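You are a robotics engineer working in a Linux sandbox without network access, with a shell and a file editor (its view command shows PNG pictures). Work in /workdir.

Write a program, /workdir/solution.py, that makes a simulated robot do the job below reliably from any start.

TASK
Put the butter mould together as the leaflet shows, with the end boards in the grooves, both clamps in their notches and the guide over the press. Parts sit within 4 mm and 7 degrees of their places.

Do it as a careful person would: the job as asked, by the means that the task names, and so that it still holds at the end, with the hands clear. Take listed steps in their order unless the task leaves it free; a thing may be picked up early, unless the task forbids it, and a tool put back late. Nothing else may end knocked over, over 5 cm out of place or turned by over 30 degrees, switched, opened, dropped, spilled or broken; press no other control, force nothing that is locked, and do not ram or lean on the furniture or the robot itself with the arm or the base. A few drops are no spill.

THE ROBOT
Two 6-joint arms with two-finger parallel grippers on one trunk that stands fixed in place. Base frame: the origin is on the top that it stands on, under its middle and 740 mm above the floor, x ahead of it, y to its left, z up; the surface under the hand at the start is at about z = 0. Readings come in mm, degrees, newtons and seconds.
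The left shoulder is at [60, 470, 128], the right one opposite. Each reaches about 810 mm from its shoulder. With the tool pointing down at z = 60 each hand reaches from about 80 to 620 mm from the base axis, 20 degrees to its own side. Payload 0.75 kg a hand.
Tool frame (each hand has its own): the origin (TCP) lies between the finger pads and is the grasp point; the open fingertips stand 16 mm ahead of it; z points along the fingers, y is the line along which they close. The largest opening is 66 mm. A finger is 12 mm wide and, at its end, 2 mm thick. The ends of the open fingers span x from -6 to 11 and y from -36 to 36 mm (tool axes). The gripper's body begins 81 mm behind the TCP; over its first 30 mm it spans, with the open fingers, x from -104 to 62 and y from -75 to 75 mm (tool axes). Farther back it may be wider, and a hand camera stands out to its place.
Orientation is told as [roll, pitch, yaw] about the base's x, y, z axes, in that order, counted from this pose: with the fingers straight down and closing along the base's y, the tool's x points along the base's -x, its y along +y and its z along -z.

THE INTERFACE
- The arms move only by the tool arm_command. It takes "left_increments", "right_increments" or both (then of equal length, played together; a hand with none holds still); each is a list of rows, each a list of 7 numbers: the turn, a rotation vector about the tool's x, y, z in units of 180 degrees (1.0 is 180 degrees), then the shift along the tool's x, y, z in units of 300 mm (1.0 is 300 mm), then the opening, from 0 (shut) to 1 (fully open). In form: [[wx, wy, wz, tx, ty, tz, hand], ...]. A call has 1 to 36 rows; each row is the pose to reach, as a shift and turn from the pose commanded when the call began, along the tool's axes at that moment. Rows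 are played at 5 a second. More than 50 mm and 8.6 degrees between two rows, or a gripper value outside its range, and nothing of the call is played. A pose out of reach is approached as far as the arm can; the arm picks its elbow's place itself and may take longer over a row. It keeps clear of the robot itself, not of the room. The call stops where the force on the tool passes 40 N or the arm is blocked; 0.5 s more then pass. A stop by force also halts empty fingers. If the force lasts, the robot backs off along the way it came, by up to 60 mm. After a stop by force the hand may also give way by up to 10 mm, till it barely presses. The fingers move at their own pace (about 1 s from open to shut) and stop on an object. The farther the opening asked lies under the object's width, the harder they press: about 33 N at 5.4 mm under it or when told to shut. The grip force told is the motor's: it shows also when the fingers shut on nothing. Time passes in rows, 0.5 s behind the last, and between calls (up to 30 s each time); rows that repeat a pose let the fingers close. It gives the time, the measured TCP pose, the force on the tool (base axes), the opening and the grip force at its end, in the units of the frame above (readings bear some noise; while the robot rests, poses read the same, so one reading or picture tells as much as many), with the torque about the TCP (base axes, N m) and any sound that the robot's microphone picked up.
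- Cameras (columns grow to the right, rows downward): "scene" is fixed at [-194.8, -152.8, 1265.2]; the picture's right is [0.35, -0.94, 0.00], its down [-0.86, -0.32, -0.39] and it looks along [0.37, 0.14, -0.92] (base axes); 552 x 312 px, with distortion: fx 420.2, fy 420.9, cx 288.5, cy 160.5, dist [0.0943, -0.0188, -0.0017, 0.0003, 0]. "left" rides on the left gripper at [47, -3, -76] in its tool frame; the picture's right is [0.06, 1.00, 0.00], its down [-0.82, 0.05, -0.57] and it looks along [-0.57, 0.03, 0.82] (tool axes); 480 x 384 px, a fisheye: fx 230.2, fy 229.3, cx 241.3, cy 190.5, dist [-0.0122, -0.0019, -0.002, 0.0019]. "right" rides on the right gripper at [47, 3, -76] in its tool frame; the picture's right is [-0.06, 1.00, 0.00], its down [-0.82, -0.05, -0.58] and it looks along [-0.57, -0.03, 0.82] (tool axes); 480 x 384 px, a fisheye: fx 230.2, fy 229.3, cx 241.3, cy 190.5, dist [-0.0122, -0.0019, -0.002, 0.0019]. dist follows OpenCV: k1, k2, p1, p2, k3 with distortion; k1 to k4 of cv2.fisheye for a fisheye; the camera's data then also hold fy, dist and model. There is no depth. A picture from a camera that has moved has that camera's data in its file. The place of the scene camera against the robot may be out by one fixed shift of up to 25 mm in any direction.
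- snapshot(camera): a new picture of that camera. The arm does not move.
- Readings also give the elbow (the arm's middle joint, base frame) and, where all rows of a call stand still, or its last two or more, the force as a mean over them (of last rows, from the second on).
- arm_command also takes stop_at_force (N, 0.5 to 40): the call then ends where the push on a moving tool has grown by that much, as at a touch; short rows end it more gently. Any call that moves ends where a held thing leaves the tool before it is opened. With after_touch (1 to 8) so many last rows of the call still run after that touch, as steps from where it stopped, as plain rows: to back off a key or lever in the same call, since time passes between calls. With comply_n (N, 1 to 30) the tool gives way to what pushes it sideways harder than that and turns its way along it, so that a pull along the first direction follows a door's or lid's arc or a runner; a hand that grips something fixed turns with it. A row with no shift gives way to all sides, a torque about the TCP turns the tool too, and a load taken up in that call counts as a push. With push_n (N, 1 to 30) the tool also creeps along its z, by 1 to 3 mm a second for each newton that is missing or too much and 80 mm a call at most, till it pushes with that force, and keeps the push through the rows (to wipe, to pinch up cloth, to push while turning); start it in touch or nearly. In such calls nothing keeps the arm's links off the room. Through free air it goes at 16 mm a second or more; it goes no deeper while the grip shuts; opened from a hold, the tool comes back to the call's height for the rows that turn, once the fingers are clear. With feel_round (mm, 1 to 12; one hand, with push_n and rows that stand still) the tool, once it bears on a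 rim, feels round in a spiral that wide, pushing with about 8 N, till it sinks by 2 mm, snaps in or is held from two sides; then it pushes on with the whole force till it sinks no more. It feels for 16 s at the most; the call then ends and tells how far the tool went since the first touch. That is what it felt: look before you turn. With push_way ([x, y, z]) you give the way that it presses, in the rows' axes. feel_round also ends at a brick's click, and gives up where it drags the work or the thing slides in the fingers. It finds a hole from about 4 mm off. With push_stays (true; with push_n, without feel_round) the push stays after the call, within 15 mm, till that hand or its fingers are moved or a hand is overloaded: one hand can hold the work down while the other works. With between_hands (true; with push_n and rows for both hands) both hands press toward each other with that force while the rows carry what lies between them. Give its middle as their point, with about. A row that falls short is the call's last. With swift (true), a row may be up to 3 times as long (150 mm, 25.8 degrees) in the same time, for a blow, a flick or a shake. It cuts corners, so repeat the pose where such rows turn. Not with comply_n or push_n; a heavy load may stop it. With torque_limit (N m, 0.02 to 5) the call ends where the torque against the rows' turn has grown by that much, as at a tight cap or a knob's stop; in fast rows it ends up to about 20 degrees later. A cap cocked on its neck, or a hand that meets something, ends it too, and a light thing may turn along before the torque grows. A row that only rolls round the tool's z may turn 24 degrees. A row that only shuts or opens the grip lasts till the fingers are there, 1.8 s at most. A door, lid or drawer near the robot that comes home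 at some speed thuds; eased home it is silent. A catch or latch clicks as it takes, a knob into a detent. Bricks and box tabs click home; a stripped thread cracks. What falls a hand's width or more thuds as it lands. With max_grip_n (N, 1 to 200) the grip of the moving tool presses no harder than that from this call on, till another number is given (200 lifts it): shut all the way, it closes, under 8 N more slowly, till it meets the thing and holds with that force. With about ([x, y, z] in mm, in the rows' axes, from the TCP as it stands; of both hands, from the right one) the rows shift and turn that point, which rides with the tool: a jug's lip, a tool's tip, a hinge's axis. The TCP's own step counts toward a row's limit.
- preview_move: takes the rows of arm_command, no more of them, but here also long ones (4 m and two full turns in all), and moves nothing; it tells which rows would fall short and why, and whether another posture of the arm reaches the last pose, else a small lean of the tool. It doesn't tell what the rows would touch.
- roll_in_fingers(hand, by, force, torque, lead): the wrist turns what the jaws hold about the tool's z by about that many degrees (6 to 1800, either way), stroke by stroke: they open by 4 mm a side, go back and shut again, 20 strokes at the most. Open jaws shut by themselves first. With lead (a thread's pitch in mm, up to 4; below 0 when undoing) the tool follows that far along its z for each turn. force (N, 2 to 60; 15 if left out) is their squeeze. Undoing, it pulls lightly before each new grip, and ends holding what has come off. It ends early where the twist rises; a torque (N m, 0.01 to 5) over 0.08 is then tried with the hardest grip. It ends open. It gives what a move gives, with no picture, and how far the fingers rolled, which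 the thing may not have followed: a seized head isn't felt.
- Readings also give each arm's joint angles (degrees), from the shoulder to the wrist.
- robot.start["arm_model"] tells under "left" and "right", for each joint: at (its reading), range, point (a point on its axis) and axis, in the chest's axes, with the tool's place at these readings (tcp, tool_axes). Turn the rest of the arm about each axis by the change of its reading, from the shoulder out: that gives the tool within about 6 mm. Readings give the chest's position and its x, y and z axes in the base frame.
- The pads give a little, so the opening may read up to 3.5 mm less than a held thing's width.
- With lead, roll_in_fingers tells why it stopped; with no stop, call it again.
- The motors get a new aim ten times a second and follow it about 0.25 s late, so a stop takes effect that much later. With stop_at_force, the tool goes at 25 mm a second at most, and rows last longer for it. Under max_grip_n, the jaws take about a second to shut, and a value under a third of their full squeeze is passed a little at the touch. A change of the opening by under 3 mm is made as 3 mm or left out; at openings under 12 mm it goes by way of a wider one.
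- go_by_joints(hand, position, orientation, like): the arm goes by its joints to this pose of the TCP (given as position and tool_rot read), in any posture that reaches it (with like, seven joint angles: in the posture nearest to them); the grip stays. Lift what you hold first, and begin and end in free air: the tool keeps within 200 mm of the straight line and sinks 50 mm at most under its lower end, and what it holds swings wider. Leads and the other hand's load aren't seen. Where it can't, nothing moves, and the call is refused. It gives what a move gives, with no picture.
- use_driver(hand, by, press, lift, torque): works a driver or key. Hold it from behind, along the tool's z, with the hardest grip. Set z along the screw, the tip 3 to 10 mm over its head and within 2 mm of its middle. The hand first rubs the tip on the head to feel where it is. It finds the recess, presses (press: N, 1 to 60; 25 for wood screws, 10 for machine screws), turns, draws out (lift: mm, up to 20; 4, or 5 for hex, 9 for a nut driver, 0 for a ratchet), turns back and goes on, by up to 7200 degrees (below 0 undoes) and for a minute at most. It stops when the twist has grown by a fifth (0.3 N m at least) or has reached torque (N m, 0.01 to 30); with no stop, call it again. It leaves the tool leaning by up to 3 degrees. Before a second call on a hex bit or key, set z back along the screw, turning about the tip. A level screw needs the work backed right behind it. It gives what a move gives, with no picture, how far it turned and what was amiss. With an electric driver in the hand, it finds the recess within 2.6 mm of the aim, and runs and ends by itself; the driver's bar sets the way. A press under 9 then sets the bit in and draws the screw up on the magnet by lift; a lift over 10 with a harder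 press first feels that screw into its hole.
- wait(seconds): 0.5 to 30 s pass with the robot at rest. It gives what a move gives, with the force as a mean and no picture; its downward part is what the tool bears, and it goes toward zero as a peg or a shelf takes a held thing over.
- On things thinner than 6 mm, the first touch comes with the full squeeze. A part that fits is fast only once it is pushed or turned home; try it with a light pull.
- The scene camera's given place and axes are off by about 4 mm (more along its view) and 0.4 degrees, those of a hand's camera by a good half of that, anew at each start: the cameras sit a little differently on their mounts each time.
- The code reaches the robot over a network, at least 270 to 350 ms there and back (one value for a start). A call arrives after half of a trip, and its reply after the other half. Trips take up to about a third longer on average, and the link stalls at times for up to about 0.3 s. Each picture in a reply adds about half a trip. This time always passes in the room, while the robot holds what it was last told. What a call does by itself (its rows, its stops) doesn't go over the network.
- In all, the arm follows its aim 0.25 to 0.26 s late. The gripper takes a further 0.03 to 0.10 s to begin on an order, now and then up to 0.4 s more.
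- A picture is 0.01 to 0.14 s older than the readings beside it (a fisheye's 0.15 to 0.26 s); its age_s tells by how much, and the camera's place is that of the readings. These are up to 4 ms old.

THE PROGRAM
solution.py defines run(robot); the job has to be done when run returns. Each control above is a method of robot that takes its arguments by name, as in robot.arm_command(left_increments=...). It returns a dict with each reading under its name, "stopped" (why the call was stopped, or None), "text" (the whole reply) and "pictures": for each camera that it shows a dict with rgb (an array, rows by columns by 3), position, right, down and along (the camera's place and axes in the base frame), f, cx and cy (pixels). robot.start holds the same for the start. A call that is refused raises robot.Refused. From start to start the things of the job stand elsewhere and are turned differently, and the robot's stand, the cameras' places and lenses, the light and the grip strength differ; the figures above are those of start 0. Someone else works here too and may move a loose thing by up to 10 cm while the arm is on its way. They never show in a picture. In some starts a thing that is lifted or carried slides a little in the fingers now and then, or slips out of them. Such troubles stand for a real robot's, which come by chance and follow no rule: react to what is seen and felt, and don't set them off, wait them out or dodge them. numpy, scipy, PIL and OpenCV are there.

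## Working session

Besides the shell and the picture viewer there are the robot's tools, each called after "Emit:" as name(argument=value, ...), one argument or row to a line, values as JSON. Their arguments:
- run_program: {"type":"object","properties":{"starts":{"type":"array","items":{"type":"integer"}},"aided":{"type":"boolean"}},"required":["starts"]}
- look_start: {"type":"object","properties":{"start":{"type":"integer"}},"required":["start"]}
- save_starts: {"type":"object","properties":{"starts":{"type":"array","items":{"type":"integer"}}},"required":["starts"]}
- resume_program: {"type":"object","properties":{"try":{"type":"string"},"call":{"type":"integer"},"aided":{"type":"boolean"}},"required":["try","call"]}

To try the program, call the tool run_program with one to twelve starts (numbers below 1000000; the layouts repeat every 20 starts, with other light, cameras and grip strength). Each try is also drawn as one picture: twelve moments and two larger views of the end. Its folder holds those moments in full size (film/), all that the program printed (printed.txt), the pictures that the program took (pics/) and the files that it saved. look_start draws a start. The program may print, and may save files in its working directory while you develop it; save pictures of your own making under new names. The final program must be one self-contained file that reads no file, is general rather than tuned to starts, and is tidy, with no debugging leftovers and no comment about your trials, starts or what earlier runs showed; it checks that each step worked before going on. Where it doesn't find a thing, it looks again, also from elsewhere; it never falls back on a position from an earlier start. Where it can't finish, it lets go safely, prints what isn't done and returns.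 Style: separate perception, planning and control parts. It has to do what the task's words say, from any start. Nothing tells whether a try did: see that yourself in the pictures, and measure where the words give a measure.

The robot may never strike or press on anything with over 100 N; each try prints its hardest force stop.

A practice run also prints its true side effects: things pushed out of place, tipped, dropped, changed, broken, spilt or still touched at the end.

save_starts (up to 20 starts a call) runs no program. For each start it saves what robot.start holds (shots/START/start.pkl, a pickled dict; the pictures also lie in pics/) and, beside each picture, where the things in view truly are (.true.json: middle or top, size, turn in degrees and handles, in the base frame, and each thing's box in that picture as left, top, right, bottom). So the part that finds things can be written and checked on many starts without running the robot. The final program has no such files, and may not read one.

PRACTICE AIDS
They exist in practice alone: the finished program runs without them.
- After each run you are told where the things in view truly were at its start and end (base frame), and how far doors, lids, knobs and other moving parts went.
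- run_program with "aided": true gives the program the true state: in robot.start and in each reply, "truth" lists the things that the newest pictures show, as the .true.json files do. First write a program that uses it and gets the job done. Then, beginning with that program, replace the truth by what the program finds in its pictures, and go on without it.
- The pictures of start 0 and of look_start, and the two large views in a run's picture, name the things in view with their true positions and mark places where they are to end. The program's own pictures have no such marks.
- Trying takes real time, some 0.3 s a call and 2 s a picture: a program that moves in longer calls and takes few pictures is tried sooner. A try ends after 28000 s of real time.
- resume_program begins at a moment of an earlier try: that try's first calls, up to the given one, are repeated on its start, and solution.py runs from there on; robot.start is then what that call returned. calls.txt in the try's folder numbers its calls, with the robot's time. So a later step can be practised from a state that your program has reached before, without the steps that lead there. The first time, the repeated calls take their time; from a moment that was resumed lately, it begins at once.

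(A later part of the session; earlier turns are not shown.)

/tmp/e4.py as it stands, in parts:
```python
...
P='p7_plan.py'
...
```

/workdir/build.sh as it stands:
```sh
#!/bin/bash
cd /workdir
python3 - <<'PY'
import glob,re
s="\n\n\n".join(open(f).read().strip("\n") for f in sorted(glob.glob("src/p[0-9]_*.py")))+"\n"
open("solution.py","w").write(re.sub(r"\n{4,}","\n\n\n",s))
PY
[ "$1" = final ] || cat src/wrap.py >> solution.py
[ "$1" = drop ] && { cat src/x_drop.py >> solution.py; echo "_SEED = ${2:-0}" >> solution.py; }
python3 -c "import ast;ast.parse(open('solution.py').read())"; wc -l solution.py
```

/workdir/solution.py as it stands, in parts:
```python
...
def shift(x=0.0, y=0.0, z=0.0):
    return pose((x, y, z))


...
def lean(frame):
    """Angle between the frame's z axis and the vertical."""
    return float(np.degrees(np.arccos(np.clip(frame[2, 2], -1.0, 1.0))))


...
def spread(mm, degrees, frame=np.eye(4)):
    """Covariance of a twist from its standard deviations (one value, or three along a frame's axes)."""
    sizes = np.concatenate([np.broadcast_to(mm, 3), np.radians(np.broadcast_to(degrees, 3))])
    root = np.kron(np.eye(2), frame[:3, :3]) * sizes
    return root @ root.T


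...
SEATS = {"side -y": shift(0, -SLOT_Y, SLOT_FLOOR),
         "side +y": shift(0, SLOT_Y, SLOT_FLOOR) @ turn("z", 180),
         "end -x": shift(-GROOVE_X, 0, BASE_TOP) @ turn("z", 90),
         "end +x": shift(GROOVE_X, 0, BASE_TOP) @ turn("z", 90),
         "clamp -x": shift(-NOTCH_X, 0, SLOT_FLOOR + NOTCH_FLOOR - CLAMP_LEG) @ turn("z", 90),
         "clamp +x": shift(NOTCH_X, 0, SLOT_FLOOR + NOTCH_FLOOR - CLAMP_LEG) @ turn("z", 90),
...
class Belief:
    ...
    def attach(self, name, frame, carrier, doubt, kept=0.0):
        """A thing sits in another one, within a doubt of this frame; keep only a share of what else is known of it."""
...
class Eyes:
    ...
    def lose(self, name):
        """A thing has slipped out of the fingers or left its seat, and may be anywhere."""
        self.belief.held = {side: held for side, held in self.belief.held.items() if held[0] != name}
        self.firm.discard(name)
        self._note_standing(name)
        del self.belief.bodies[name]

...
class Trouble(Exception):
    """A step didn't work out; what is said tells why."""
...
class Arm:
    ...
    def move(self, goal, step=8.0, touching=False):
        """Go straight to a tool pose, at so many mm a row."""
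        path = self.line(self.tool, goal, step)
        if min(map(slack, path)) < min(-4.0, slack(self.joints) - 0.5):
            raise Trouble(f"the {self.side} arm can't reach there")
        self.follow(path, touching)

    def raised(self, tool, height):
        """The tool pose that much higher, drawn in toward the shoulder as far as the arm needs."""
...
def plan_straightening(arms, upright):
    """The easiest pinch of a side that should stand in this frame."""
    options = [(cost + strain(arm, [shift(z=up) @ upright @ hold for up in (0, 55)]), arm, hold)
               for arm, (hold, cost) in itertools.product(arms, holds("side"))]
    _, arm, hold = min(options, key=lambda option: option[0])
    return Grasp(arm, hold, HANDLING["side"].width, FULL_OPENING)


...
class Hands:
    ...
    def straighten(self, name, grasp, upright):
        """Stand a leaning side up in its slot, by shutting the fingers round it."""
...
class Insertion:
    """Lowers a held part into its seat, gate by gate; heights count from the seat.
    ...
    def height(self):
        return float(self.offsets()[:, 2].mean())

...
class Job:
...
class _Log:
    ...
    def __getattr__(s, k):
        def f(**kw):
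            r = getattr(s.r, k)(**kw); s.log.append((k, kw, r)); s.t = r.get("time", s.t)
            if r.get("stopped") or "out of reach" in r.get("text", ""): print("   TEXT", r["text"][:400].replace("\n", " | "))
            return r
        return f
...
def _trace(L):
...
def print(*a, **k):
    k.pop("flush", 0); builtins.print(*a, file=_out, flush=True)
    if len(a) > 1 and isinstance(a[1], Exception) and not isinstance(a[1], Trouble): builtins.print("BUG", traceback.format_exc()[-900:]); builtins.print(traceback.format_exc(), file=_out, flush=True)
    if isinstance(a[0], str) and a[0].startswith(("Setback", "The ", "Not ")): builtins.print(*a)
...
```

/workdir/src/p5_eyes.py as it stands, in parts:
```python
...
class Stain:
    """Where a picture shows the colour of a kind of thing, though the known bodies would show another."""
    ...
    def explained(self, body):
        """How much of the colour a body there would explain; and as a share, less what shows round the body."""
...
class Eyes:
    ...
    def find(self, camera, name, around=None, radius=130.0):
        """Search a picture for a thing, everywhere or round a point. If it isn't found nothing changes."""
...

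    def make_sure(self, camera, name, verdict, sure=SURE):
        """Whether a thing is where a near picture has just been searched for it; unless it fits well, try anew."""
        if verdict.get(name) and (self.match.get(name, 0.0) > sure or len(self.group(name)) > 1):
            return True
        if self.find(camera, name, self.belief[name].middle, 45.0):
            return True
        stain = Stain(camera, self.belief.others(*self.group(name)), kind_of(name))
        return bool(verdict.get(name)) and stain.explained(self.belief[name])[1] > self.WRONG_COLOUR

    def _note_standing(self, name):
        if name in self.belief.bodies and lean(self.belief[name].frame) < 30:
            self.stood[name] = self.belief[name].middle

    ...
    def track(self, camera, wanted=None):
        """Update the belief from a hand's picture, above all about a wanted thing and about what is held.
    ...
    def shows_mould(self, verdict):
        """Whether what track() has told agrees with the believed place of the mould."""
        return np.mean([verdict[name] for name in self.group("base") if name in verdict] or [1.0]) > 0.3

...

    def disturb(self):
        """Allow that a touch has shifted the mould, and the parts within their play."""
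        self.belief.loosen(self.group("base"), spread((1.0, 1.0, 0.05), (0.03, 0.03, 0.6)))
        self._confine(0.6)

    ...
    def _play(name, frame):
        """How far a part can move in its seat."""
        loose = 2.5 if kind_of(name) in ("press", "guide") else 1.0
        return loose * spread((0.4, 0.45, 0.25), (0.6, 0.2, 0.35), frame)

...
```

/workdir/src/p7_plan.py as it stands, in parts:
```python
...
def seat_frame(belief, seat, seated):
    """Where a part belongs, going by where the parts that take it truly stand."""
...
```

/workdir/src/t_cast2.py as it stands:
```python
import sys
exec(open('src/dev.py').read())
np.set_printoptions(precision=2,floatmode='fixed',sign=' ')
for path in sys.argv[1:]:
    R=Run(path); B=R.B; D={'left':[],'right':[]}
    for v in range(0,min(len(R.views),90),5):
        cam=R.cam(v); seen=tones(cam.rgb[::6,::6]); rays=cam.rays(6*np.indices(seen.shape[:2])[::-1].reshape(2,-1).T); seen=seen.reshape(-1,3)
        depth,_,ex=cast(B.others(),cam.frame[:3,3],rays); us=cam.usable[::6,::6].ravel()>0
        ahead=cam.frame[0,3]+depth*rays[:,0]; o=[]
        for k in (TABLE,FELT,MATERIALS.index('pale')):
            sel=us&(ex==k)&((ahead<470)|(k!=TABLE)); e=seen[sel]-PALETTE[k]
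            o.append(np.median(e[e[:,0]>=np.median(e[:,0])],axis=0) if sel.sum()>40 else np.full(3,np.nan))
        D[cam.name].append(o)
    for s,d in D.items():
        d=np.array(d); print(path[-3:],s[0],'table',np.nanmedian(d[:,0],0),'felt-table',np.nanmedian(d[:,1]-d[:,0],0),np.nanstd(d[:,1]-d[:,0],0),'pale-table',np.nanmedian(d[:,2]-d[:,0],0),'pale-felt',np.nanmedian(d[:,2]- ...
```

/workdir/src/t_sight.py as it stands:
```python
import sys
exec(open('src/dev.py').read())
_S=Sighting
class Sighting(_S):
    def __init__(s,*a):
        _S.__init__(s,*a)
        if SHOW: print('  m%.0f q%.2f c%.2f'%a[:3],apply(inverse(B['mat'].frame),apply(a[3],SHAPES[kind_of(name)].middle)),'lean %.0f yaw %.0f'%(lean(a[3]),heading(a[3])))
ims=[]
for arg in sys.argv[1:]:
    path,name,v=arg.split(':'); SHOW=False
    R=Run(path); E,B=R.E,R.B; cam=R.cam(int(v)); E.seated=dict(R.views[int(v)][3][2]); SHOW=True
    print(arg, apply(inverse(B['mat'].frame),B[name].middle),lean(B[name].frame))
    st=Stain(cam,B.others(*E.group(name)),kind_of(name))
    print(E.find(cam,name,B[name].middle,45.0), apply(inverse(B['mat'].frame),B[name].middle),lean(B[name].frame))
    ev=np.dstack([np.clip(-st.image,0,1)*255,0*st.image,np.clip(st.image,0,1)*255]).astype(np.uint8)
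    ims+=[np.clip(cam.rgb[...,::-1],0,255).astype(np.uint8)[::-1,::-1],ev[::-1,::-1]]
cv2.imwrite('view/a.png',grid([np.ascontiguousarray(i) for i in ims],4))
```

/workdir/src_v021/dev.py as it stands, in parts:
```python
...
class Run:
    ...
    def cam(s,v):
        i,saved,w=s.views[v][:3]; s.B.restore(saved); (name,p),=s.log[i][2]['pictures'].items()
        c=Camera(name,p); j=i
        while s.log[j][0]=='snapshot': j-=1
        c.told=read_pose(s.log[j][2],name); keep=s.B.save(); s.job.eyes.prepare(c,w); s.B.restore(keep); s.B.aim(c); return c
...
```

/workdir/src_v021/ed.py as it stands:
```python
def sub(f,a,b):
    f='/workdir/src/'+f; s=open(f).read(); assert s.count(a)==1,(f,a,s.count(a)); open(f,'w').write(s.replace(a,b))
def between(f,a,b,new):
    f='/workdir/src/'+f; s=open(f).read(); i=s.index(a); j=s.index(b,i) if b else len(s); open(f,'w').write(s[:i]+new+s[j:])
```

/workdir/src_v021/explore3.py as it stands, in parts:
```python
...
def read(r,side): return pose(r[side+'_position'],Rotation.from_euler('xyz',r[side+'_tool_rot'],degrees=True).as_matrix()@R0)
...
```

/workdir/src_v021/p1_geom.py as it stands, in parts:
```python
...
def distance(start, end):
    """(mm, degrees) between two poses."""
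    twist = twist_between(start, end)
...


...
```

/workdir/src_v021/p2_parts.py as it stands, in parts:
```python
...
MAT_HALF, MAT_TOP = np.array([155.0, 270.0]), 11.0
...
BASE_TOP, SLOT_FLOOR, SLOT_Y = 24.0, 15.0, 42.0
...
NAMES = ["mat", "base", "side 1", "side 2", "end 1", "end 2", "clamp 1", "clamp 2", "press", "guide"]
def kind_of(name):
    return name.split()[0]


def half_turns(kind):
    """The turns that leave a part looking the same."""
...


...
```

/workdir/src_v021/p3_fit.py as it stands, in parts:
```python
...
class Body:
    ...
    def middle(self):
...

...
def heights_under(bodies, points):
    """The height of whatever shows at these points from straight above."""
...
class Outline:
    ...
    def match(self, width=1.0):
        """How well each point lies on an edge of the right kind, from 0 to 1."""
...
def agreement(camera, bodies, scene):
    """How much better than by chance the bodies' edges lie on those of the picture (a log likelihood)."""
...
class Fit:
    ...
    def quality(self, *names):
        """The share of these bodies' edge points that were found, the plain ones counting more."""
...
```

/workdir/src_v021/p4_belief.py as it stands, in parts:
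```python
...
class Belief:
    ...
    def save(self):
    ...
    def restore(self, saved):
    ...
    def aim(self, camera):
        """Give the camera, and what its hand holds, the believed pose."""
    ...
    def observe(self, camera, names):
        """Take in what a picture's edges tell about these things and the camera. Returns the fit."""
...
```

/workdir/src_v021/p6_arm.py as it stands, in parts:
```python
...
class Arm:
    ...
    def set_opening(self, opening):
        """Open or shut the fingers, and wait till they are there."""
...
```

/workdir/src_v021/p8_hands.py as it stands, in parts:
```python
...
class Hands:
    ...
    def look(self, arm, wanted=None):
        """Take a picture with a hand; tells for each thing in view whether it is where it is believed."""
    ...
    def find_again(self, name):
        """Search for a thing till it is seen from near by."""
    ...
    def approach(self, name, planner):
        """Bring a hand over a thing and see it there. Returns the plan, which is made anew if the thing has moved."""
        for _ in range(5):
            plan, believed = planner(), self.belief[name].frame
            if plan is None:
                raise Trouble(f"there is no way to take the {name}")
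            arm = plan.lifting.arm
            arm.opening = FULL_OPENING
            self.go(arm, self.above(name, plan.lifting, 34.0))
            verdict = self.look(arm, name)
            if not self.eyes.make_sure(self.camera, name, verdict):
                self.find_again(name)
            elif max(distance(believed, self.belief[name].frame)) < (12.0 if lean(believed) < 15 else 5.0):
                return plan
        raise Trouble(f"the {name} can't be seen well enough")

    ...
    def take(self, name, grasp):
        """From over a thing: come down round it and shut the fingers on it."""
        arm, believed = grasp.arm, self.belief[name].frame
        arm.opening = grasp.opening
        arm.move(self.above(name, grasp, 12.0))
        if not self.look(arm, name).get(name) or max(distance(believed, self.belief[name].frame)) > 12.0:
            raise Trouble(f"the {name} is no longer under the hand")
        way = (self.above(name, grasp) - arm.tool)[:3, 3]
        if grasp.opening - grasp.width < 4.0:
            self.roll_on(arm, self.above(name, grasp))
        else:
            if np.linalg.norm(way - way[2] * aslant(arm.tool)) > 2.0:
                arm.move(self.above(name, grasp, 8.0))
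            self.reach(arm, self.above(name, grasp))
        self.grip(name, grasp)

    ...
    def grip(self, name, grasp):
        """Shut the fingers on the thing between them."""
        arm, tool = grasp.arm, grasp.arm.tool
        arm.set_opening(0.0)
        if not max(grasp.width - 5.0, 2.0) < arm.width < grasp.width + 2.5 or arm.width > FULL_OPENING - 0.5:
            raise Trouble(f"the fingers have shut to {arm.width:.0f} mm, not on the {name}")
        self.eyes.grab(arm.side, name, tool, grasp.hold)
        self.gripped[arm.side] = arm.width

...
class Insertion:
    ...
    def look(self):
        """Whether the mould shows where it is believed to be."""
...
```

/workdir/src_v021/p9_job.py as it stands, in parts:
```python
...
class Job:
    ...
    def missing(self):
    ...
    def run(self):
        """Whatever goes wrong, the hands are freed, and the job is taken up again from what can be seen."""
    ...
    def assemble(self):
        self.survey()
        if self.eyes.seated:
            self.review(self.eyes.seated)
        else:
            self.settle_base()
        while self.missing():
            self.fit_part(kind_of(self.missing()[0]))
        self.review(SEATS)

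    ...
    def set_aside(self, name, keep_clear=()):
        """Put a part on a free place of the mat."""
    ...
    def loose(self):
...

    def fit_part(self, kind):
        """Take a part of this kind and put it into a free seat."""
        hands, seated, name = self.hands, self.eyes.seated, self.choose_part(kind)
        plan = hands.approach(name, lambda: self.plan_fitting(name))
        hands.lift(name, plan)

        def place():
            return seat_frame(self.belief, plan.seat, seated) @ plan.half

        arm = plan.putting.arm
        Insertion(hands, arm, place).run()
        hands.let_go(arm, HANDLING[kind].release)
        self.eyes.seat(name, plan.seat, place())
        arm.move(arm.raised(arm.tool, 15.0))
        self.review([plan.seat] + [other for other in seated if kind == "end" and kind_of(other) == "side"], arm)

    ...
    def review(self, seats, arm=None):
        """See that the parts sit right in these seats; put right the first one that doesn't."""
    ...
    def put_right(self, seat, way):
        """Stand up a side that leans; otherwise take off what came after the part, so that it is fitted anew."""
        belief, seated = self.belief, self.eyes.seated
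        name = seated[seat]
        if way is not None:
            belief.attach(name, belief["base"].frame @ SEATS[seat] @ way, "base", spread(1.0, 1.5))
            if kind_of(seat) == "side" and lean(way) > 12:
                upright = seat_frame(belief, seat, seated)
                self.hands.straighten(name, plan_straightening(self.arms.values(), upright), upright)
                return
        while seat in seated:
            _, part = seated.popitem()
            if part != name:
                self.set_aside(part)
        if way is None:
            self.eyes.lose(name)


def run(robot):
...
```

```bash
cd /workdir && grep -n "find_again" -B8 -A14 runs/021_start141/trace.txt | cut -c1-170 | head -50
```

```text
338-    #264 l n2 at[257.6  11.5 191.8] miss[ 0.1 -0.   1.2][-0.1 -0.1 -0.2] F[-2.2  3.8 -5. ] w65.9
339-  #265 v77 t684 l 1.4s d[-0.1  0.4  0.7]   |base <0.90> 
340-press: examined q0.60 margin 7
341-== fit_part ['guide']
342-    #266 l n22 at[321.9 450.  241.8] miss[ 1.9 -0.   3.8][-1.3 -0.9  0.2] F[ 7.1 -1.6  2.7] w65.9
343-    #267 r n32 at[410.1 -35.7  84.8] miss[-5.6  3.8 -5.1][-1.   0.1 -0.1] F[1.6 0.9 3.3] w65.5
344-  #268 v78 t700 r 0.5s d[-0.3 -0.6 -0.7] GUIDE  |guide <0.11> 
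345-== find guide right #268 False 3s 
346:== find_again ['guide']
347-== find guide right #268 False 3s 
348-    #269 r n32 at[ 317.5 -450.4  237.8] miss[-2.5 -0.4 -0.2][ 0.5 -1.   0.2] F[5.5 1.4 3. ] w65.5
349-== find guide scene #270 True 5s q0.87 [ 81.5 -87.5  24.7] lean 9 
350-== confirm ['guide']
351-    #271 r n20 at[397.  -81.2 141.9] miss[-1.4  0.6 -6. ][-1.   0.2  0.4] F[-1.4 -1.2  1.7] w65.5
352-  #272 v79 t726 r 1.9s d[ 4.   4.1 -2.1] PRESS  |guide <0.83> 
353-== find guide right #272 False 2s 
354-    #273 r n15 at[408.5 -68.3  89.6] miss[0.3 0.7 0.1][ 0.   0.1 -0.4] F[1.5 0.3 2.4] w65.5
355-  #274 v80 t735 r 0.5s d[-5.6  0.5  2.3]   |guide <0.75> 
356-== find guide right #274 True 5s q0.77 [ 81.1 -86.9  26.4] lean 0 
357-== take ['guide']
358-    #275 r n3 at[406.8 -70.9  67.9] miss[ 0.6 -1.1 -0.3][ 0.  -0.2 -0.3] F[-4.3 -5.8  1.6] w65.5
359-  #276 v81 t743 r 0.6s d[0.4 0.1 0.7]   |guide <0.77> 
360-    #277 r n5 at[406.9 -69.4  41.3] miss[ 0.8  0.4 -2.2][-0.2  0.   0.2] F[1.9 2.2 2. ] w65.5
```

```bash
cd /workdir && export OMP_NUM_THREADS=1 && (python3 src/t_cast2.py 021_start132 021_start134 021_start136 021_start138 021_start141 2>/dev/null | sed 's/felt-table.*pale-table/pale-table/; s/pale-felt.*//') & cd /workdir; OMP_NUM_THREADS=1 python3 src/t_sight.py 021_start141:guide:79 021_start141:guide:80 | awk '/^0|^True|^False/ || /c0\.[2-9]/'; wait
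```

```text
132 l table [-0.04 -0.06 -0.00] pale-table [-0.12  0.02 -0.03] 
132 r table [ 0.23  0.03  0.02] pale-table [-0.35  0.11  0.02] 
134 l table [-0.15  0.04  0.07] pale-table [-0.16  0.02 -0.02] 
134 r table [ 0.06 -0.02  0.01] pale-table [-0.30  0.03 -0.00] 
136 l table [ 0.11  0.00  0.01] pale-table [-0.21  0.03 -0.03] 
136 r table [ 0.05 -0.02  0.00] pale-table [-0.13  0.01 -0.04] 
138 l table [ 0.10 -0.02  0.03] pale-table [-0.27  0.03 -0.02] 
138 r table [ 0.07 -0.09 -0.07] pale-table [-0.28  0.03 -0.02] 
141 l table [ 0.05 -0.02  0.03] pale-table [-0.22  0.02 -0.02] 
141 r table [ 0.31 -0.07 -0.08] pale-table [-0.11 -0.00 -0.14] 
021_start141:guide:79 [ 83.38 -84.66  24.9 ] 1.0393348283136392
  m372 q0.82 c0.78 [ 83.18 -82.05  25.06] lean 0 yaw 166
  m322 q0.82 c0.69 [ 81.21 -84.61  26.49] lean 2 yaw -13
  m335 q0.82 c0.67 [ 83.78 -81.72  26.45] lean 2 yaw 166
  m86 q0.64 c0.77 [ 83.19 -80.54  27.38] lean 38 yaw -14
  m1 q0.31 c0.27 [100.33 -95.72  29.95] lean 50 yaw 164
  m0 q0.26 c0.34 [ 98.57 -93.37  25.16] lean 33 yaw 166
  m5 q0.41 c0.23 [ 76.31 -82.11  34.87] lean 90 yaw -12
  m2 q0.32 c0.48 [ 67.46 -87.79  35.02] lean 90 yaw 170
  m2 q0.31 c0.40 [ 69.72 -89.25  34.99] lean 90 yaw 172
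  m1 q0.28 c0.29 [ 67.34 -69.34  35.09] lean 90 yaw -18
  m1 q0.28 c0.32 [ 62.5  -70.82  35.22] lean 90 yaw -16
  m60 q0.68 c0.74 [ 86.79 -85.72  30.45] lean 178 yaw 166
  m416 q0.82 c0.88 [ 83.4  -84.14  24.89] lean 1 yaw 166
  m418 q0.82 c0.88 [ 83.4  -84.16  24.89] lean 1 yaw 166
  m378 q0.82 c0.79 [ 83.23 -82.25  25.03] lean 0 yaw 166
  m331 q0.83 c0.64 [ 83.94 -81.65  26.41] lean 2 yaw 166
True [ 83.4  -84.16  24.89] 1.0734936341486798
021_start141:guide:80 [ 80.55 -85.62  27.66] 1.4978715843752248
  m468 q0.77 c0.83 [ 81.07 -86.95  26.35] lean 0 yaw 167
  m16 q0.50 c0.68 [ 82.44 -83.73  28.73] lean 27 yaw -15
  m90 q0.58 c0.80 [ 81.15 -85.91  26.19] lean 5 yaw 168
  m0 q0.19 c0.27 [ 37.2  -80.18  35.16] lean 90 yaw 173
  m1 q0.24 c0.24 [ 41.01 -85.81  86.54] lean 80 yaw 175
  m0 q0.23 c0.30 [ 79.8  -89.15  34.85] lean 90 yaw 167
  m1 q0.26 c0.38 [ 78.09 -88.51  34.52] lean 90 yaw 169
  m57 q0.68 c0.72 [ 81.08 -86.04  38.78] lean 179 yaw 167
  m1 q0.25 c0.25 [ 66.   -81.72  35.74] lean 176 yaw 167
  m50 q0.66 c0.72 [ 80.91 -85.58  39.13] lean 179 yaw 167
  m391 q0.75 c0.84 [ 80.52 -85.81  27.67] lean 1 yaw 167
  m440 q0.76 c0.83 [ 80.87 -86.51  26.89] lean 0 yaw 167
  m395 q0.75 c0.84 [ 80.53 -85.81  27.68] lean 1 yaw 167
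  m444 q0.76 c0.83 [ 80.61 -85.86  27.49] lean 1 yaw 167
True [ 81.07 -86.95  26.35] 0.22126468706618901
```

View /workdir/view/a.png

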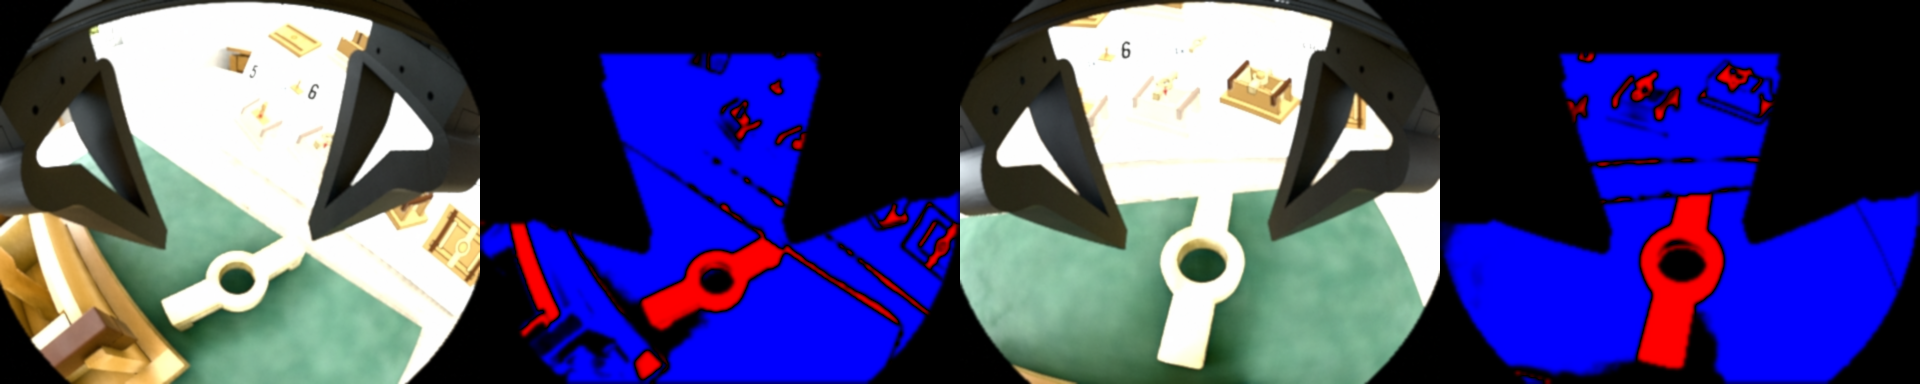

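```bash
cd /workdir && python3 - <<'PY'
exec(open('src/ed.py').read())
between('p5_eyes.py','    def make_sure(self','    def _note_standing','''    def sees(self, name, verdict):
        """Whether what track() has told confirms a thing; a seated part is confirmed with the mould."""
        return self.shows_mould(verdict) if name in self.seated.values() else bool(verdict.get(name))

    def make_sure(self, camera, name, verdict, sure=SURE):
        """Whether a thing is where a near picture has just been searched for it; unless it fits well, try anew."""
        seen, group = self.sees(name, verdict), self.group(name)
        if seen and (self.match.get(name, 0.0) > sure or len(group) > 1):
            return True
        body, others = self.belief[group[0]], self.belief.others(*group)
        if self.find(camera, body.name, body.middle, 45.0):
            return True
        on_wood = heights_under(others, body.middle[None])[0] > MAT_TOP + SLOT_FLOOR - 2
        return seen and (on_wood or Stain(camera, others, body.kind).explained(body)[1] > self.WRONG_COLOUR)

''')
sub('p5_eyes.py','''    def disturb(self):''','''    def unseat(self, name):
        """From now on a part doesn't count as seated."""
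        for seat in [seat for seat, part in self.seated.items() if part == name]:
            del self.seated[seat]

    def disturb(self):''')
sub('p8_hands.py','''            if not self.eyes.make_sure(self.camera, name, verdict):
                self.find_again(name)''','''            if not self.eyes.make_sure(self.camera, name, verdict):
                self.find_again(self.eyes.group(name)[0])''')
sub('p8_hands.py','''        if not self.look(arm, name).get(name) or max(distance(believed, self.belief[name].frame)) > 12.0:''',
'''        if not self.eyes.sees(name, self.look(arm, name)) or max(distance(believed, self.belief[name].frame)) > 12.0:''')
sub('p8_hands.py','''        arm, tool = grasp.arm, grasp.arm.tool
        arm.set_opening(0.0)
''','''        arm, tool = grasp.arm, grasp.arm.tool
        self.eyes.unseat(name)
        arm.set_opening(0.0)
''')
sub('p9_job.py','''        while seat in seated:
            _, part = seated.popitem()
            if part != name:
                self.set_aside(part)
        if way is None:
''','''        for part in list(itertools.takewhile(lambda part: part != name, reversed(seated.values()))):
            self.set_aside(part)
        self.eyes.unseat(name)
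        if way is None:
''')
sub('p9_job.py','''            self.fit_part(kind_of(self.missing()[0]))
''','''            kind = kind_of(self.missing()[0])
            if not self.leave_in_seat(kind):
                self.fit_part(kind)
''')
sub('p9_job.py','''    def fit_part(self, kind):''','''    def leave_in_seat(self, kind):
        """A part that has slid out of the fingers right into a free seat stays there; tells whether there is one."""
        names = [name for name in self.loose() if kind_of(name) == kind]
        seats = [seat for seat in self.missing() if kind_of(seat) == kind]
        for name, seat, half in itertools.product(names, seats, half_turns(kind)):
            frame = seat_frame(self.belief, seat, self.eyes.seated) @ half
            if max(distance(frame, self.belief[name].frame)) < 2.5:
                self.eyes.seat(name, seat, frame)
                self.review([seat])
                return True
        return False

    def fit_part(self, kind):''')
PY
grep -n "def put_right" -A22 src/p9_job.py; python3 --version
```

```text
217:    def put_right(self, seat, way):
218-        """Stand up a side that leans; otherwise take off what came after the part, so that it is fitted anew."""
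219-        belief, seated = self.belief, self.eyes.seated
220-        name = seated[seat]
221-        if way is not None:
222-            belief.attach(name, belief["base"].frame @ SEATS[seat] @ way, "base", spread(1.0, 1.5))
223-            if kind_of(seat) == "side" and lean(way) > 12:
224-                upright = seat_frame(belief, seat, seated)
225-                self.hands.straighten(name, plan_straightening(self.arms.values(), upright), upright)
226-                return
227-        for part in list(itertools.takewhile(lambda part: part != name, reversed(seated.values()))):
228-            self.set_aside(part)
229-        self.eyes.unseat(name)
230-        if way is None:
231-            self.eyes.lose(name)
232-
233-
234-def run(robot):
235-    Job(robot).run()
Python 3.13.15
```

```bash
cd /workdir && python3 - <<'PY'
exec(open('src/ed.py').read())
between('p9_job.py','    def put_right(self','\n\ndef run(robot)','''    def put_right(self, seat, way):
        """Stand up a side that leans; otherwise take off what came after the part, so that it is fitted anew."""
        belief, seated, order = self.belief, self.eyes.seated, list(SEATS)
        name, leans = seated[seat], kind_of(seat) == "side" and way is not None and lean(way) > 12
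        if not leans:
            for other in reversed(order[order.index(seat):]):
                if other in seated and kind_of(other) != kind_of(seat):
                    self.set_aside(seated[other])
            self.eyes.unseat(name)
        if way is None:
            self.eyes.lose(name)
        else:
            belief.attach(name, belief["base"].frame @ SEATS[seat] @ way, "base", spread(1.0, 1.5))
        if leans:
            upright = seat_frame(belief, seat, seated)
            self.hands.straighten(name, plan_straightening(self.arms.values(), upright), upright)
''')
PY
./build.sh; awk 'length>120' solution.py | head -3 | cut -c1-80; cat src/x_drop.py
```

```text
2789 solution.py
_KIND = {'butter mould base':'base','long mould side':'side','mould end board':'
    def __init__(s, robot): s.r = robot; s.start = robot.start; s.log = [("start
            if r.get("stopped") or "out of reach" in r.get("text", ""): print(" 

# ---- development: let parts fall on their way to the mould
class _TooLong(BaseException): pass
class _Dropper(_Log):
    job = None
    def arm_command(s, **kw):
        (key, rows), = kw.items(); call = _Log.__getattr__(s, "arm_command")
        arm = s.job.arms[key.split("_")[0]]; name = s.job.hands.held_by(arm)
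        if len(s.log) > 700: raise _TooLong()
        if name in s.drops and len(rows) > 12 and rows[0][6] == 0:
            s.drops.remove(name); k = min(int(2 + s.rng.random() * (len(rows) - 6)), 27); o = min((arm.width + 22) / 66, 1.0)
            rows = rows[:k] + [r[:6] + [o] for r in rows[k:k + 2] + 2 * rows[k + 1:k + 2]] + 4 * [rows[k + 1][:6] + [0.0]]
            print("== DROP", name, "at row", k); r = dict(call(**{key: rows})); r["stopped"] = "DROP " + name
            return r
        return call(**kw)
def run(robot):
    L = _Dropper(robot); L.views = []; _trace(L)
    L.rng = np.random.default_rng(int(abs(robot.start["left_position"][0]) * 10 + abs(robot.start["right_position"][1]) * 1000) + _SEED)
    L.drops = [str(L.rng.choice(NAMES[2:4])), str(L.rng.choice(NAMES[4:6])), str(L.rng.choice(NAMES[6:] + NAMES[8:]))]
    try:
        L.job = Job(L); L.job.run()
    except _TooLong:
        print("The run is too long")
    except Exception:
        traceback.print_exc(file=sys.stdout); print(traceback.format_exc())
    finally:
        if type(robot).__name__ != "Replay": pickle.dump((L.log, L.views), open("log.pkl", "wb"))
```

```bash
cd /workdir && cat > src/x_redo.py <<'EOF'

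# ---- development: let a part go above its seat, and redo a seat at the end
class _TooLong(BaseException): pass
class _Limit(_Log):
    def arm_command(s, **kw):
        if len(s.log) > 760: raise _TooLong()
        return _Log.__getattr__(s, "arm_command")(**kw)
def run(robot):
    L = _Limit(robot); L.views = []; _trace(L)
    rng = np.random.default_rng(int(abs(robot.start["left_position"][0]) * 10 + abs(robot.start["right_position"][1]) * 1000))
    drops = [str(rng.choice(["press", "press", "press", "end 2", "guide", "end 1"]))]
    redo = [str(rng.choice(["clamp +x", "clamp -x", "clamp +x", "end +x", "press"]))]
    descend, review = Insertion.descend, Job.review
    def xdescend(self, height):
        if self.name in drops:
            drops.clear(); print("== DROP", self.name, self.height())
            self.arm.set_opening(self.arm.width + 14); self.arm.set_opening(self.arm.width + 3); self.arm.move(self.arm.raised(self.arm.tool, 60.0)); self.arm.set_opening(0.0)
            raise Trouble("DROP " + self.name)
        return descend(self, height)
    def xreview(self, seats, arm=None):
        review(self, seats, arm)
        if seats is SEATS and redo:
            seat = redo.pop(); self.put_right(seat, shift(z=3.0)); raise Trouble("REDO " + seat)
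    Insertion.descend, Job.review = xdescend, xreview
    try:
        L.job = Job(L); L.job.run()
    except _TooLong:
        print("The run is too long")
    except Exception:
        traceback.print_exc(file=sys.stdout); print(traceback.format_exc())
    finally:
        if type(robot).__name__ != "Replay": pickle.dump((L.log, L.views), open("log.pkl", "wb"))
EOF
./build.sh && cat src/x_redo.py >> solution.py && python3 -c "import ast;ast.parse(open('solution.py').read())" && cp -r src src_v023
```

```text
2789 solution.py
```

Emit:
run_program(
  starts=[142,131,132,126,124,136,127,133],
  aided=true,
)

```text
start 142: the program ran to its end; ended at 1176 s after 456 calls; force stops 0; side effects: none; picture: runs/023_start142/film.png
truly, at the start (base frame, mm): butter mould base middle [218.0, 3.0, 23.0], turned 35.0 degrees; long mould side middle [268.0, 161.0, 48.0], turned 174.0 degrees; mould end board middle [189.0, -167.0, 44.0], turned -96.0 degrees; mould clamp middle [289.0, -314.0, 19.0], turned 112.0 degrees; long mould side middle [275.0, 236.0, 48.0], turned -6.0 degrees; mould end board middle [183.0, -232.0, 44.0], turned -96.0 degrees; mould clamp middle [387.0, -306.0, 25.0], turned -13.0 degrees; butter press middle [416.0, 147.0, 61.0], turned 91.0 degrees; press guide middle [409.0, -15.0, 25.0], turned 167.0 degrees; butter mould board middle [306.0, -8.0, 12.0], turned -96.0 degrees; butter mould leaflet middle [648.0, -110.0, 133.0], turned -85.0 degrees
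truly, at the end (base frame, mm): butter mould base middle [238.0, -11.0, 23.0], turned 35.0 degrees; long mould side middle [215.0, 24.0, 63.0], turned -145.0 degrees; mould end board middle [189.0, -46.0, 68.0], turned 35.0 degrees; mould clamp middle [175.0, -55.0, 91.0], turned -146.0 degrees; long mould side middle [262.0, -46.0, 63.0], turned 35.0 degrees; mould end board middle [288.0, 23.0, 68.0], turned -146.0 degrees; mould clamp middle [301.0, 33.0, 91.0], turned -146.0 degrees; butter press middle [239.0, -12.0, 85.0], turned 35.0 degrees; press guide middle [239.0, -12.0, 102.0], turned -145.0 degrees
Setback: DROP press
Setback: REDO press
The mould is put together.

start 131: the program ran to its end; ended at 1133 s after 387 calls; force stops 0; side effects: none; picture: runs/023_start131/film.png
truly, at the start (base frame, mm): butter mould base middle [195.0, -73.0, 21.0], turned -10.0 degrees; long mould side middle [294.0, 157.0, 48.0], turned 179.0 degrees; mould end board middle [242.0, -177.0, 44.0], turned -91.0 degrees; mould clamp middle [229.0, 57.0, 25.0], turned -108.0 degrees; long mould side middle [296.0, 232.0, 48.0], turned -1.0 degrees; mould end board middle [241.0, -242.0, 44.0], turned -91.0 degrees; mould clamp middle [462.0, -150.0, 30.0], turned -179.0 degrees; butter press middle [440.0, 177.0, 61.0], turned -81.0 degrees; press guide middle [396.0, -2.0, 25.0], turned -30.0 degrees; butter mould board middle [346.0, -9.0, 12.0], turned -91.0 degrees; butter mould leaflet middle [660.0, -20.0, 133.0], turned -101.0 degrees
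truly, at the end (base frame, mm): butter mould base middle [278.0, -56.0, 23.0], turned -21.0 degrees; long mould side middle [293.0, -17.0, 63.0], turned 159.0 degrees; mould end board middle [222.0, -36.0, 68.0], turned -21.0 degrees; mould clamp middle [350.0, -84.0, 91.0], turned -21.0 degrees; long mould side middle [264.0, -96.0, 63.0], turned -21.0 degrees; mould end board middle [334.0, -78.0, 68.0], turned -21.0 degrees; mould clamp middle [207.0, -30.0, 91.0], turned 159.0 degrees; butter press middle [278.0, -58.0, 85.0], turned -21.0 degrees; press guide middle [394.0, -180.0, 25.0], turned -31.0 degrees
Setback: DROP press
Setback: the press can't be found
Setback: the press can't be found
Setback: the press can't be found
Setback: the press can't be found
Not done: press, guide

start 132: the program ran to its end; ended at 1433 s after 591 calls; force stops 0; side effects: none; picture: runs/023_start132/film.png
truly, at the start (base frame, mm): butter mould base middle [236.0, -74.0, 23.0], turned -78.0 degrees; long mould side middle [279.0, 111.0, 48.0], turned -178.0 degrees; mould end board middle [246.0, -226.0, 44.0], turned -88.0 degrees; mould clamp middle [365.0, -294.0, 25.0], turned 177.0 degrees; long mould side middle [277.0, 186.0, 48.0], turned 2.0 degrees; mould end board middle [248.0, -291.0, 44.0], turned -88.0 degrees; mould clamp middle [406.0, -288.0, 25.0], turned -177.0 degrees; butter press middle [427.0, 125.0, 61.0], turned 80.0 degrees; press guide middle [423.0, -23.0, 25.0], turned -107.0 degrees; butter mould board middle [340.0, -52.0, 12.0], turned -88.0 degrees; butter mould leaflet middle [652.0, -35.0, 133.0], turned -81.0 degrees
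truly, at the end (base frame, mm): butter mould base middle [248.0, -47.0, 23.0], turned -78.0 degrees; long mould side middle [289.0, -39.0, 63.0], turned 102.0 degrees; mould end board middle [260.0, -107.0, 68.0], turned -78.0 degrees; mould clamp middle [232.0, 29.0, 91.0], turned 102.0 degrees; long mould side middle [207.0, -56.0, 63.0], turned -78.0 degrees; mould end board middle [235.0, 11.0, 68.0], turned 102.0 degrees; mould clamp middle [264.0, -122.0, 91.0], turned 102.0 degrees; butter press middle [248.0, -48.0, 85.0], turned 102.0 degrees; press guide middle [248.0, -49.0, 102.0], turned -78.0 degrees
Setback: DROP end 2
Setback: the fingers have shut to 26 mm, not on the clamp 1
The mould is put together.

start 126: the program ran to its end; ended at 1142 s after 465 calls; force stops 0; side effects: none; picture: runs/023_start126/film.png
truly, at the start (base frame, mm): butter mould base middle [199.0, -48.0, 21.0], turned -176.0 degrees; long mould side middle [290.0, 160.0, 48.0], turned 180.0 degrees; mould end board middle [245.0, -175.0, 44.0], turned -90.0 degrees; mould clamp middle [253.0, -333.0, 19.0], turned 45.0 degrees; long mould side middle [290.0, 235.0, 48.0], turned 0.0 degrees; mould end board middle [245.0, -240.0, 44.0], turned -90.0 degrees; mould clamp middle [399.0, -265.0, 25.0], turned 120.0 degrees; butter press middle [330.0, 328.0, 50.0], turned 19.0 degrees; press guide middle [406.0, -62.0, 25.0], turned -140.0 degrees; butter mould board middle [345.0, -5.0, 12.0], turned -90.0 degrees; butter mould leaflet middle [657.0, 91.0, 133.0], turned -83.0 degrees
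truly, at the end (base frame, mm): butter mould base middle [267.0, -25.0, 23.0], turned 105.0 degrees; long mould side middle [307.0, -15.0, 63.0], turned 104.0 degrees; mould end board middle [281.0, -85.0, 68.0], turned -75.0 degrees; mould clamp middle [286.0, -100.0, 91.0], turned 105.0 degrees; long mould side middle [226.0, -36.0, 63.0], turned -75.0 degrees; mould end board middle [250.0, 33.0, 68.0], turned 105.0 degrees; mould clamp middle [247.0, 48.0, 91.0], turned 105.0 degrees; butter press middle [267.0, -27.0, 85.0], turned -75.0 degrees; press guide middle [266.0, -27.0, 102.0], turned -75.0 degrees
Setback: DROP guide
Setback: REDO press
Setback: the press is no longer under the hand
Setback: the press is no longer under the hand
The mould is put together.

start 124: the program ran to its end; ended at 1084 s after 423 calls; force stops 0; side effects: none; picture: runs/023_start124/film.png
truly, at the start (base frame, mm): butter mould base middle [196.0, 52.0, 21.0], turned 150.0 degrees; long mould side middle [286.0, 186.0, 48.0], turned -180.0 degrees; mould end board middle [244.0, -149.0, 44.0], turned -90.0 degrees; mould clamp middle [494.0, -148.0, 30.0], turned -178.0 degrees; long mould side middle [285.0, 261.0, 48.0], turned 0.0 degrees; mould end board middle [244.0, -214.0, 44.0], turned -90.0 degrees; mould clamp middle [434.0, -170.0, 30.0], turned -3.0 degrees; butter press middle [451.0, 207.0, 61.0], turned -86.0 degrees; press guide middle [426.0, -1.0, 25.0], turned 159.0 degrees; butter mould board middle [342.0, 21.0, 12.0], turned -90.0 degrees; butter mould leaflet middle [634.0, -25.0, 133.0], turned -88.0 degrees
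truly, at the end (base frame, mm): butter mould base middle [269.0, 44.0, 23.0], turned 170.0 degrees; long mould side middle [276.0, 85.0, 63.0], turned 170.0 degrees; mould end board middle [209.0, 54.0, 68.0], turned -10.0 degrees; mould clamp middle [193.0, 57.0, 91.0], turned 170.0 degrees; long mould side middle [262.0, 2.0, 63.0], turned -10.0 degrees; mould end board middle [328.0, 33.0, 68.0], turned -10.0 degrees; mould clamp middle [344.0, 30.0, 91.0], turned -10.0 degrees; butter press middle [267.0, 44.0, 85.0], turned -10.0 degrees; press guide middle [268.0, 44.0, 102.0], turned 170.0 degrees
Setback: the left arm was stopped: stopped in row 6 (left hand): the held thing left the tool; the commanded pose is now the measured one
Setback: DROP guide
Setback: the left arm was stopped: stopped in row 8 (left hand): the held thing left the tool; the commanded pose is now the measured one
The mould is put together.

start 136: the program ran to its end; ended at 1243 s after 384 calls; force stops 0; side effects: none; picture: runs/023_start136/film.png
truly, at the start (base frame, mm): butter mould base middle [244.0, 50.0, 23.0], turned 58.0 degrees; long mould side middle [282.0, 207.0, 48.0], turned 178.0 degrees; mould end board middle [228.0, -127.0, 44.0], turned -92.0 degrees; mould clamp middle [339.0, -244.0, 25.0], turned -143.0 degrees; long mould side middle [285.0, 282.0, 48.0], turned -2.0 degrees; mould end board middle [226.0, -192.0, 44.0], turned -92.0 degrees; mould clamp middle [223.0, -262.0, 14.0], turned 61.0 degrees; butter press middle [473.0, 329.0, 58.0], turned -157.0 degrees; press guide middle [408.0, 93.0, 25.0], turned 177.0 degrees; butter mould board middle [333.0, 40.0, 12.0], turned -92.0 degrees; butter mould leaflet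 middle [663.0, -6.0, 133.0], turned -100.0 degrees
truly, at the end (base frame, mm): butter mould base middle [270.0, -1.0, 23.0], turned 18.0 degrees; long mould side middle [257.0, 39.0, 63.0], turned -163.0 degrees; mould end board middle [212.0, -20.0, 68.0], turned 17.0 degrees; mould clamp middle [342.0, 21.0, 91.0], turned 18.0 degrees; long mould side middle [282.0, -41.0, 63.0], turned 17.0 degrees; mould end board middle [327.0, 16.0, 68.0], turned -163.0 degrees; mould clamp middle [196.0, -24.0, 91.0], turned -162.0 degrees; butter press middle [270.0, -1.0, 85.0], turned -163.0 degrees; press guide middle [408.0, 93.0, 25.0], turned 177.0 degrees
Setback: DROP press
Setback: the press can't be found
Setback: the press can't be found
Setback: the press can't be found
Setback: the press can't be found
Not done: press, guide

start 127: the program ran to its end; ended at 2420 s after 760 calls; force stops 0; side effects: none; picture: runs/023_start127/film.png
truly, at the start (base frame, mm): butter mould base middle [198.0, 8.0, 23.0], turned -121.0 degrees; long mould side middle [290.0, 160.0, 48.0], turned 180.0 degrees; mould end board middle [245.0, -175.0, 44.0], turned -90.0 degrees; mould clamp middle [358.0, -307.0, 25.0], turned -27.0 degrees; long mould side middle [290.0, 235.0, 48.0], turned 0.0 degrees; mould end board middle [245.0, -240.0, 44.0], turned -90.0 degrees; mould clamp middle [487.0, -194.0, 30.0], turned 168.0 degrees; butter press middle [347.0, 320.0, 50.0], turned -3.0 degrees; press guide middle [431.0, -50.0, 25.0], turned 156.0 degrees; butter mould board middle [345.0, -5.0, 12.0], turned -90.0 degrees; butter mould leaflet middle [640.0, -1.0, 133.0], turned -91.0 degrees
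truly, at the end (base frame, mm): butter mould base middle [241.0, -27.0, 23.0], turned -91.0 degrees; long mould side middle [199.0, -26.0, 63.0], turned -91.0 degrees; mould end board middle [240.0, -87.0, 68.0], turned -91.0 degrees; mould clamp middle [243.0, 50.0, 91.0], turned 89.0 degrees; long mould side middle [283.0, -27.0, 63.0], turned 89.0 degrees; mould end board middle [242.0, 34.0, 68.0], turned 89.0 degrees; mould clamp middle [239.0, -103.0, 91.0], turned 89.0 degrees; butter press middle [242.0, -26.0, 85.0], turned -92.0 degrees; press guide middle [242.0, -26.0, 102.0], turned 88.0 degrees
Setback: DROP press
Setback: the press can't be seen well enough
Setback: REDO clamp +x
The mould is put together.

start 133: the program ran to its end; ended at 1301 s after 518 calls; force stops 0; side effects: none; picture: runs/023_start133/film.png
truly, at the start (base frame, mm): butter mould base middle [170.0, 52.0, 23.0], turned -92.0 degrees; long mould side middle [185.0, 216.0, 48.0], turned 178.0 degrees; mould end board middle [130.0, -117.0, 44.0], turned -92.0 degrees; mould clamp middle [214.0, -320.0, 19.0], turned 66.0 degrees; long mould side middle [187.0, 291.0, 48.0], turned -2.0 degrees; mould end board middle [128.0, -182.0, 44.0], turned -92.0 degrees; mould clamp middle [333.0, -218.0, 25.0], turned -36.0 degrees; butter press middle [350.0, 232.0, 61.0], turned -88.0 degrees; press guide middle [366.0, 40.0, 25.0], turned 1.0 degrees; butter mould leaflet middle [523.0, -33.0, 133.0], turned -88.0 degrees; butter mould board middle [235.0, 50.0, 12.0], turned -92.0 degrees
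truly, at the end (base frame, mm): butter mould base middle [194.0, 20.0, 23.0], turned -61.0 degrees; long mould side middle [231.0, 41.0, 63.0], turned 119.0 degrees; mould end board middle [222.0, -32.0, 68.0], turned 118.0 degrees; mould clamp middle [230.0, -47.0, 91.0], turned 119.0 degrees; long mould side middle [156.0, 0.0, 63.0], turned -61.0 degrees; mould end board middle [164.0, 74.0, 68.0], turned 119.0 degrees; mould clamp middle [157.0, 88.0, 91.0], turned -61.0 degrees; butter press middle [193.0, 21.0, 85.0], turned -63.0 degrees; press guide middle [194.0, 21.0, 102.0], turned -62.0 degrees
Setback: DROP press
Setback: the fingers have shut to 26 mm, not on the clamp 2
The mould is put together.
```

```bash
cd /workdir && export OMP_NUM_THREADS=1 && cat > src/t_seat.py <<'EOF'
import sys
exec(open('src/dev.py').read())
def test(E,B,cam,name,frame):
    mould=[p for p in E.group('base') if p!=name]; saved=B.save(); others=B.others(name)
    bare=agreement(cam,[B[p] for p in mould],others)
    B.attach(name,frame,'base',2*E._play(name,frame))
    share=B.observe(cam,[name]).quality(name)
    merit=agreement(cam,[B[p] for p in (name,*mould)],B.others())-bare
    cover=Stain(cam,others,kind_of(name)).explained(B[name])[1]
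    B.restore(saved); B.aim(cam); return '%4.0f q%.2f c%5.2f'%(merit,share,cover)
for path in sys.argv[1:]:
    R=Run(path); E,B=R.E,R.B; done=set(); P=[];N=[]
    for v in range(len(R.views)):
        pre=R.views[v][3]
        if pre[3]!='base' or pre[0][2]: continue
        seated=dict(pre[2]); key=(len(seated),)
        if key in done and len(seated)<5 or not seated: continue
        done.add(key); cam=R.cam(v); E.seated=seated
        seat,name=list(seated.items())[-1]
        if kind_of(seat) in ('press','guide','end'): P.append('+%s v%d %s'%(seat,v,test(E,B,cam,name,B['base'].frame@SEATS[seat])))
        free=[s for s in SEATS if s not in seated]
        if free and kind_of(free[0]) in ('press','guide','end'):
            n=[n for n in NAMES if kind_of(n)==kind_of(free[0]) and n not in seated.values()][0]
            N.append('-%s v%d %s'%(free[0],v,test(E,B,cam,n,B['base'].frame@SEATS[free[0]])))
    print(path); print('\n'.join(sorted(P+N,key=lambda s:s[1:4]+s[0])),flush=True)
EOF
(python3 src/t_seat.py 023_start131 021_start134 021_start137 021_start141 > view/s1.txt) & python3 src/t_seat.py 023_start136 021_start135 021_start139 023_start127 > view/s2.txt; wait; cat view/s1.txt view/s2.txt | grep -v "^0" | awk '{k=substr($1,1,4); a[k]=a[k] " |" $(NF-2-($(NF-1)=="c")) " " $(NF-1-($(NF-1)=="c")) " " $NF} END{for(k in a) print k, a[k] "\n"}'
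```

```text
-pre  |-17 q0.49 c-0.60 |-17 q0.39 c-0.37 |-17 q0.35 c-0.51 |-13 q0.36 c-0.39 |-16 q0.26 c-0.54 |-4 q0.35 c-0.15 |-22 q0.30 c-0.44 |-21 q0.31 c-0.50 |-18 q0.35 c-0.40 |-19 q0.22 c-0.40 |-19 q0.39 c-0.31 |-13 q0.46 c-0.57 |-13 q0.37 c-0.34 |25 q0.72 c-0.44 |20 q0.67 0.16 |25 q0.74 c-0.45 |16 q0.69 0.18 |-17 q0.30 c-0.57

-gui  |-31 q0.15 c-0.55 |-20 q0.20 c-0.54 |-30 q0.18 c-0.83 |-24 q0.21 c-0.66 |-37 q0.12 c-0.67 |-27 q0.15 c-0.68 |-27 q0.21 c-0.67 |-28 q0.14 c-0.54 |-30 q0.16 c-0.63 |-32 q0.15 c-0.54 |-29 q0.19 c-0.61 |-19 q0.18 c-0.77

+end  |15 q0.97 0.89 |12 q0.98 0.92 |19 q0.99 0.83 |19 q0.96 0.92 |12 q1.00 0.90 |22 q0.99 0.94 |26 q0.79 0.63 |26 q0.87 0.64 |15 q0.97 0.90 |16 q0.98 0.90 |20 q0.97 0.92 |17 q1.00 0.96 |17 q1.00 0.86 |22 q0.99 0.92 |23 q0.99 0.85 |17 q0.98 0.93

-end  |-13 q0.13 c-0.90 |-16 q0.22 c-0.82 |-13 q0.27 c-0.85 |-10 q0.40 c-0.88 |-15 q0.11 c-0.91 |-10 q0.31 c-0.90 |-13 q0.18 c-0.83 |-12 q0.23 c-0.26 |-19 q0.16 c-0.72 |-11 q0.27 c-0.76 |-18 q0.15 c-0.71 |-16 q0.11 c-0.73 |-10 q0.23 c-0.78 |-12 q0.24 c-0.68 |-15 q0.24 c-0.85 |-17 q0.12 c-0.81

+pre  |27 q0.47 c-0.26 |27 q0.66 c-0.42 |21 q0.76 c-0.39 |21 q0.60 c-0.28 |21 q0.47 c-0.52 |19 q0.68 c-0.36 |17 q0.60 c-0.19 |15 q0.53 c-0.51 |21 q0.70 c-0.54 |18 q0.54 c-0.59 |20 q0.65 c-0.52 |19 q0.57 0.17

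+gui  |34 q0.96 0.79 |40 q0.91 0.81 |19 q0.89 0.90 |34 q0.96 0.86 |46 q0.91 0.85 |21 q0.92 0.79 |31 q0.89 0.77 |48 q0.84 0.83 |20 q0.79 0.83 |45 q0.89 0.88 |33 q0.85 0.76 |31 q0.91 0.82 |41 q0.90 0.88 |22 q0.82 0.78 |35 q0.94 0.80 |45 q0.91 0.85 |18 q0.78 0.91 |34 q0.95 0.81 |46 q0.92 0.86 |17 q0.81 0.90
```

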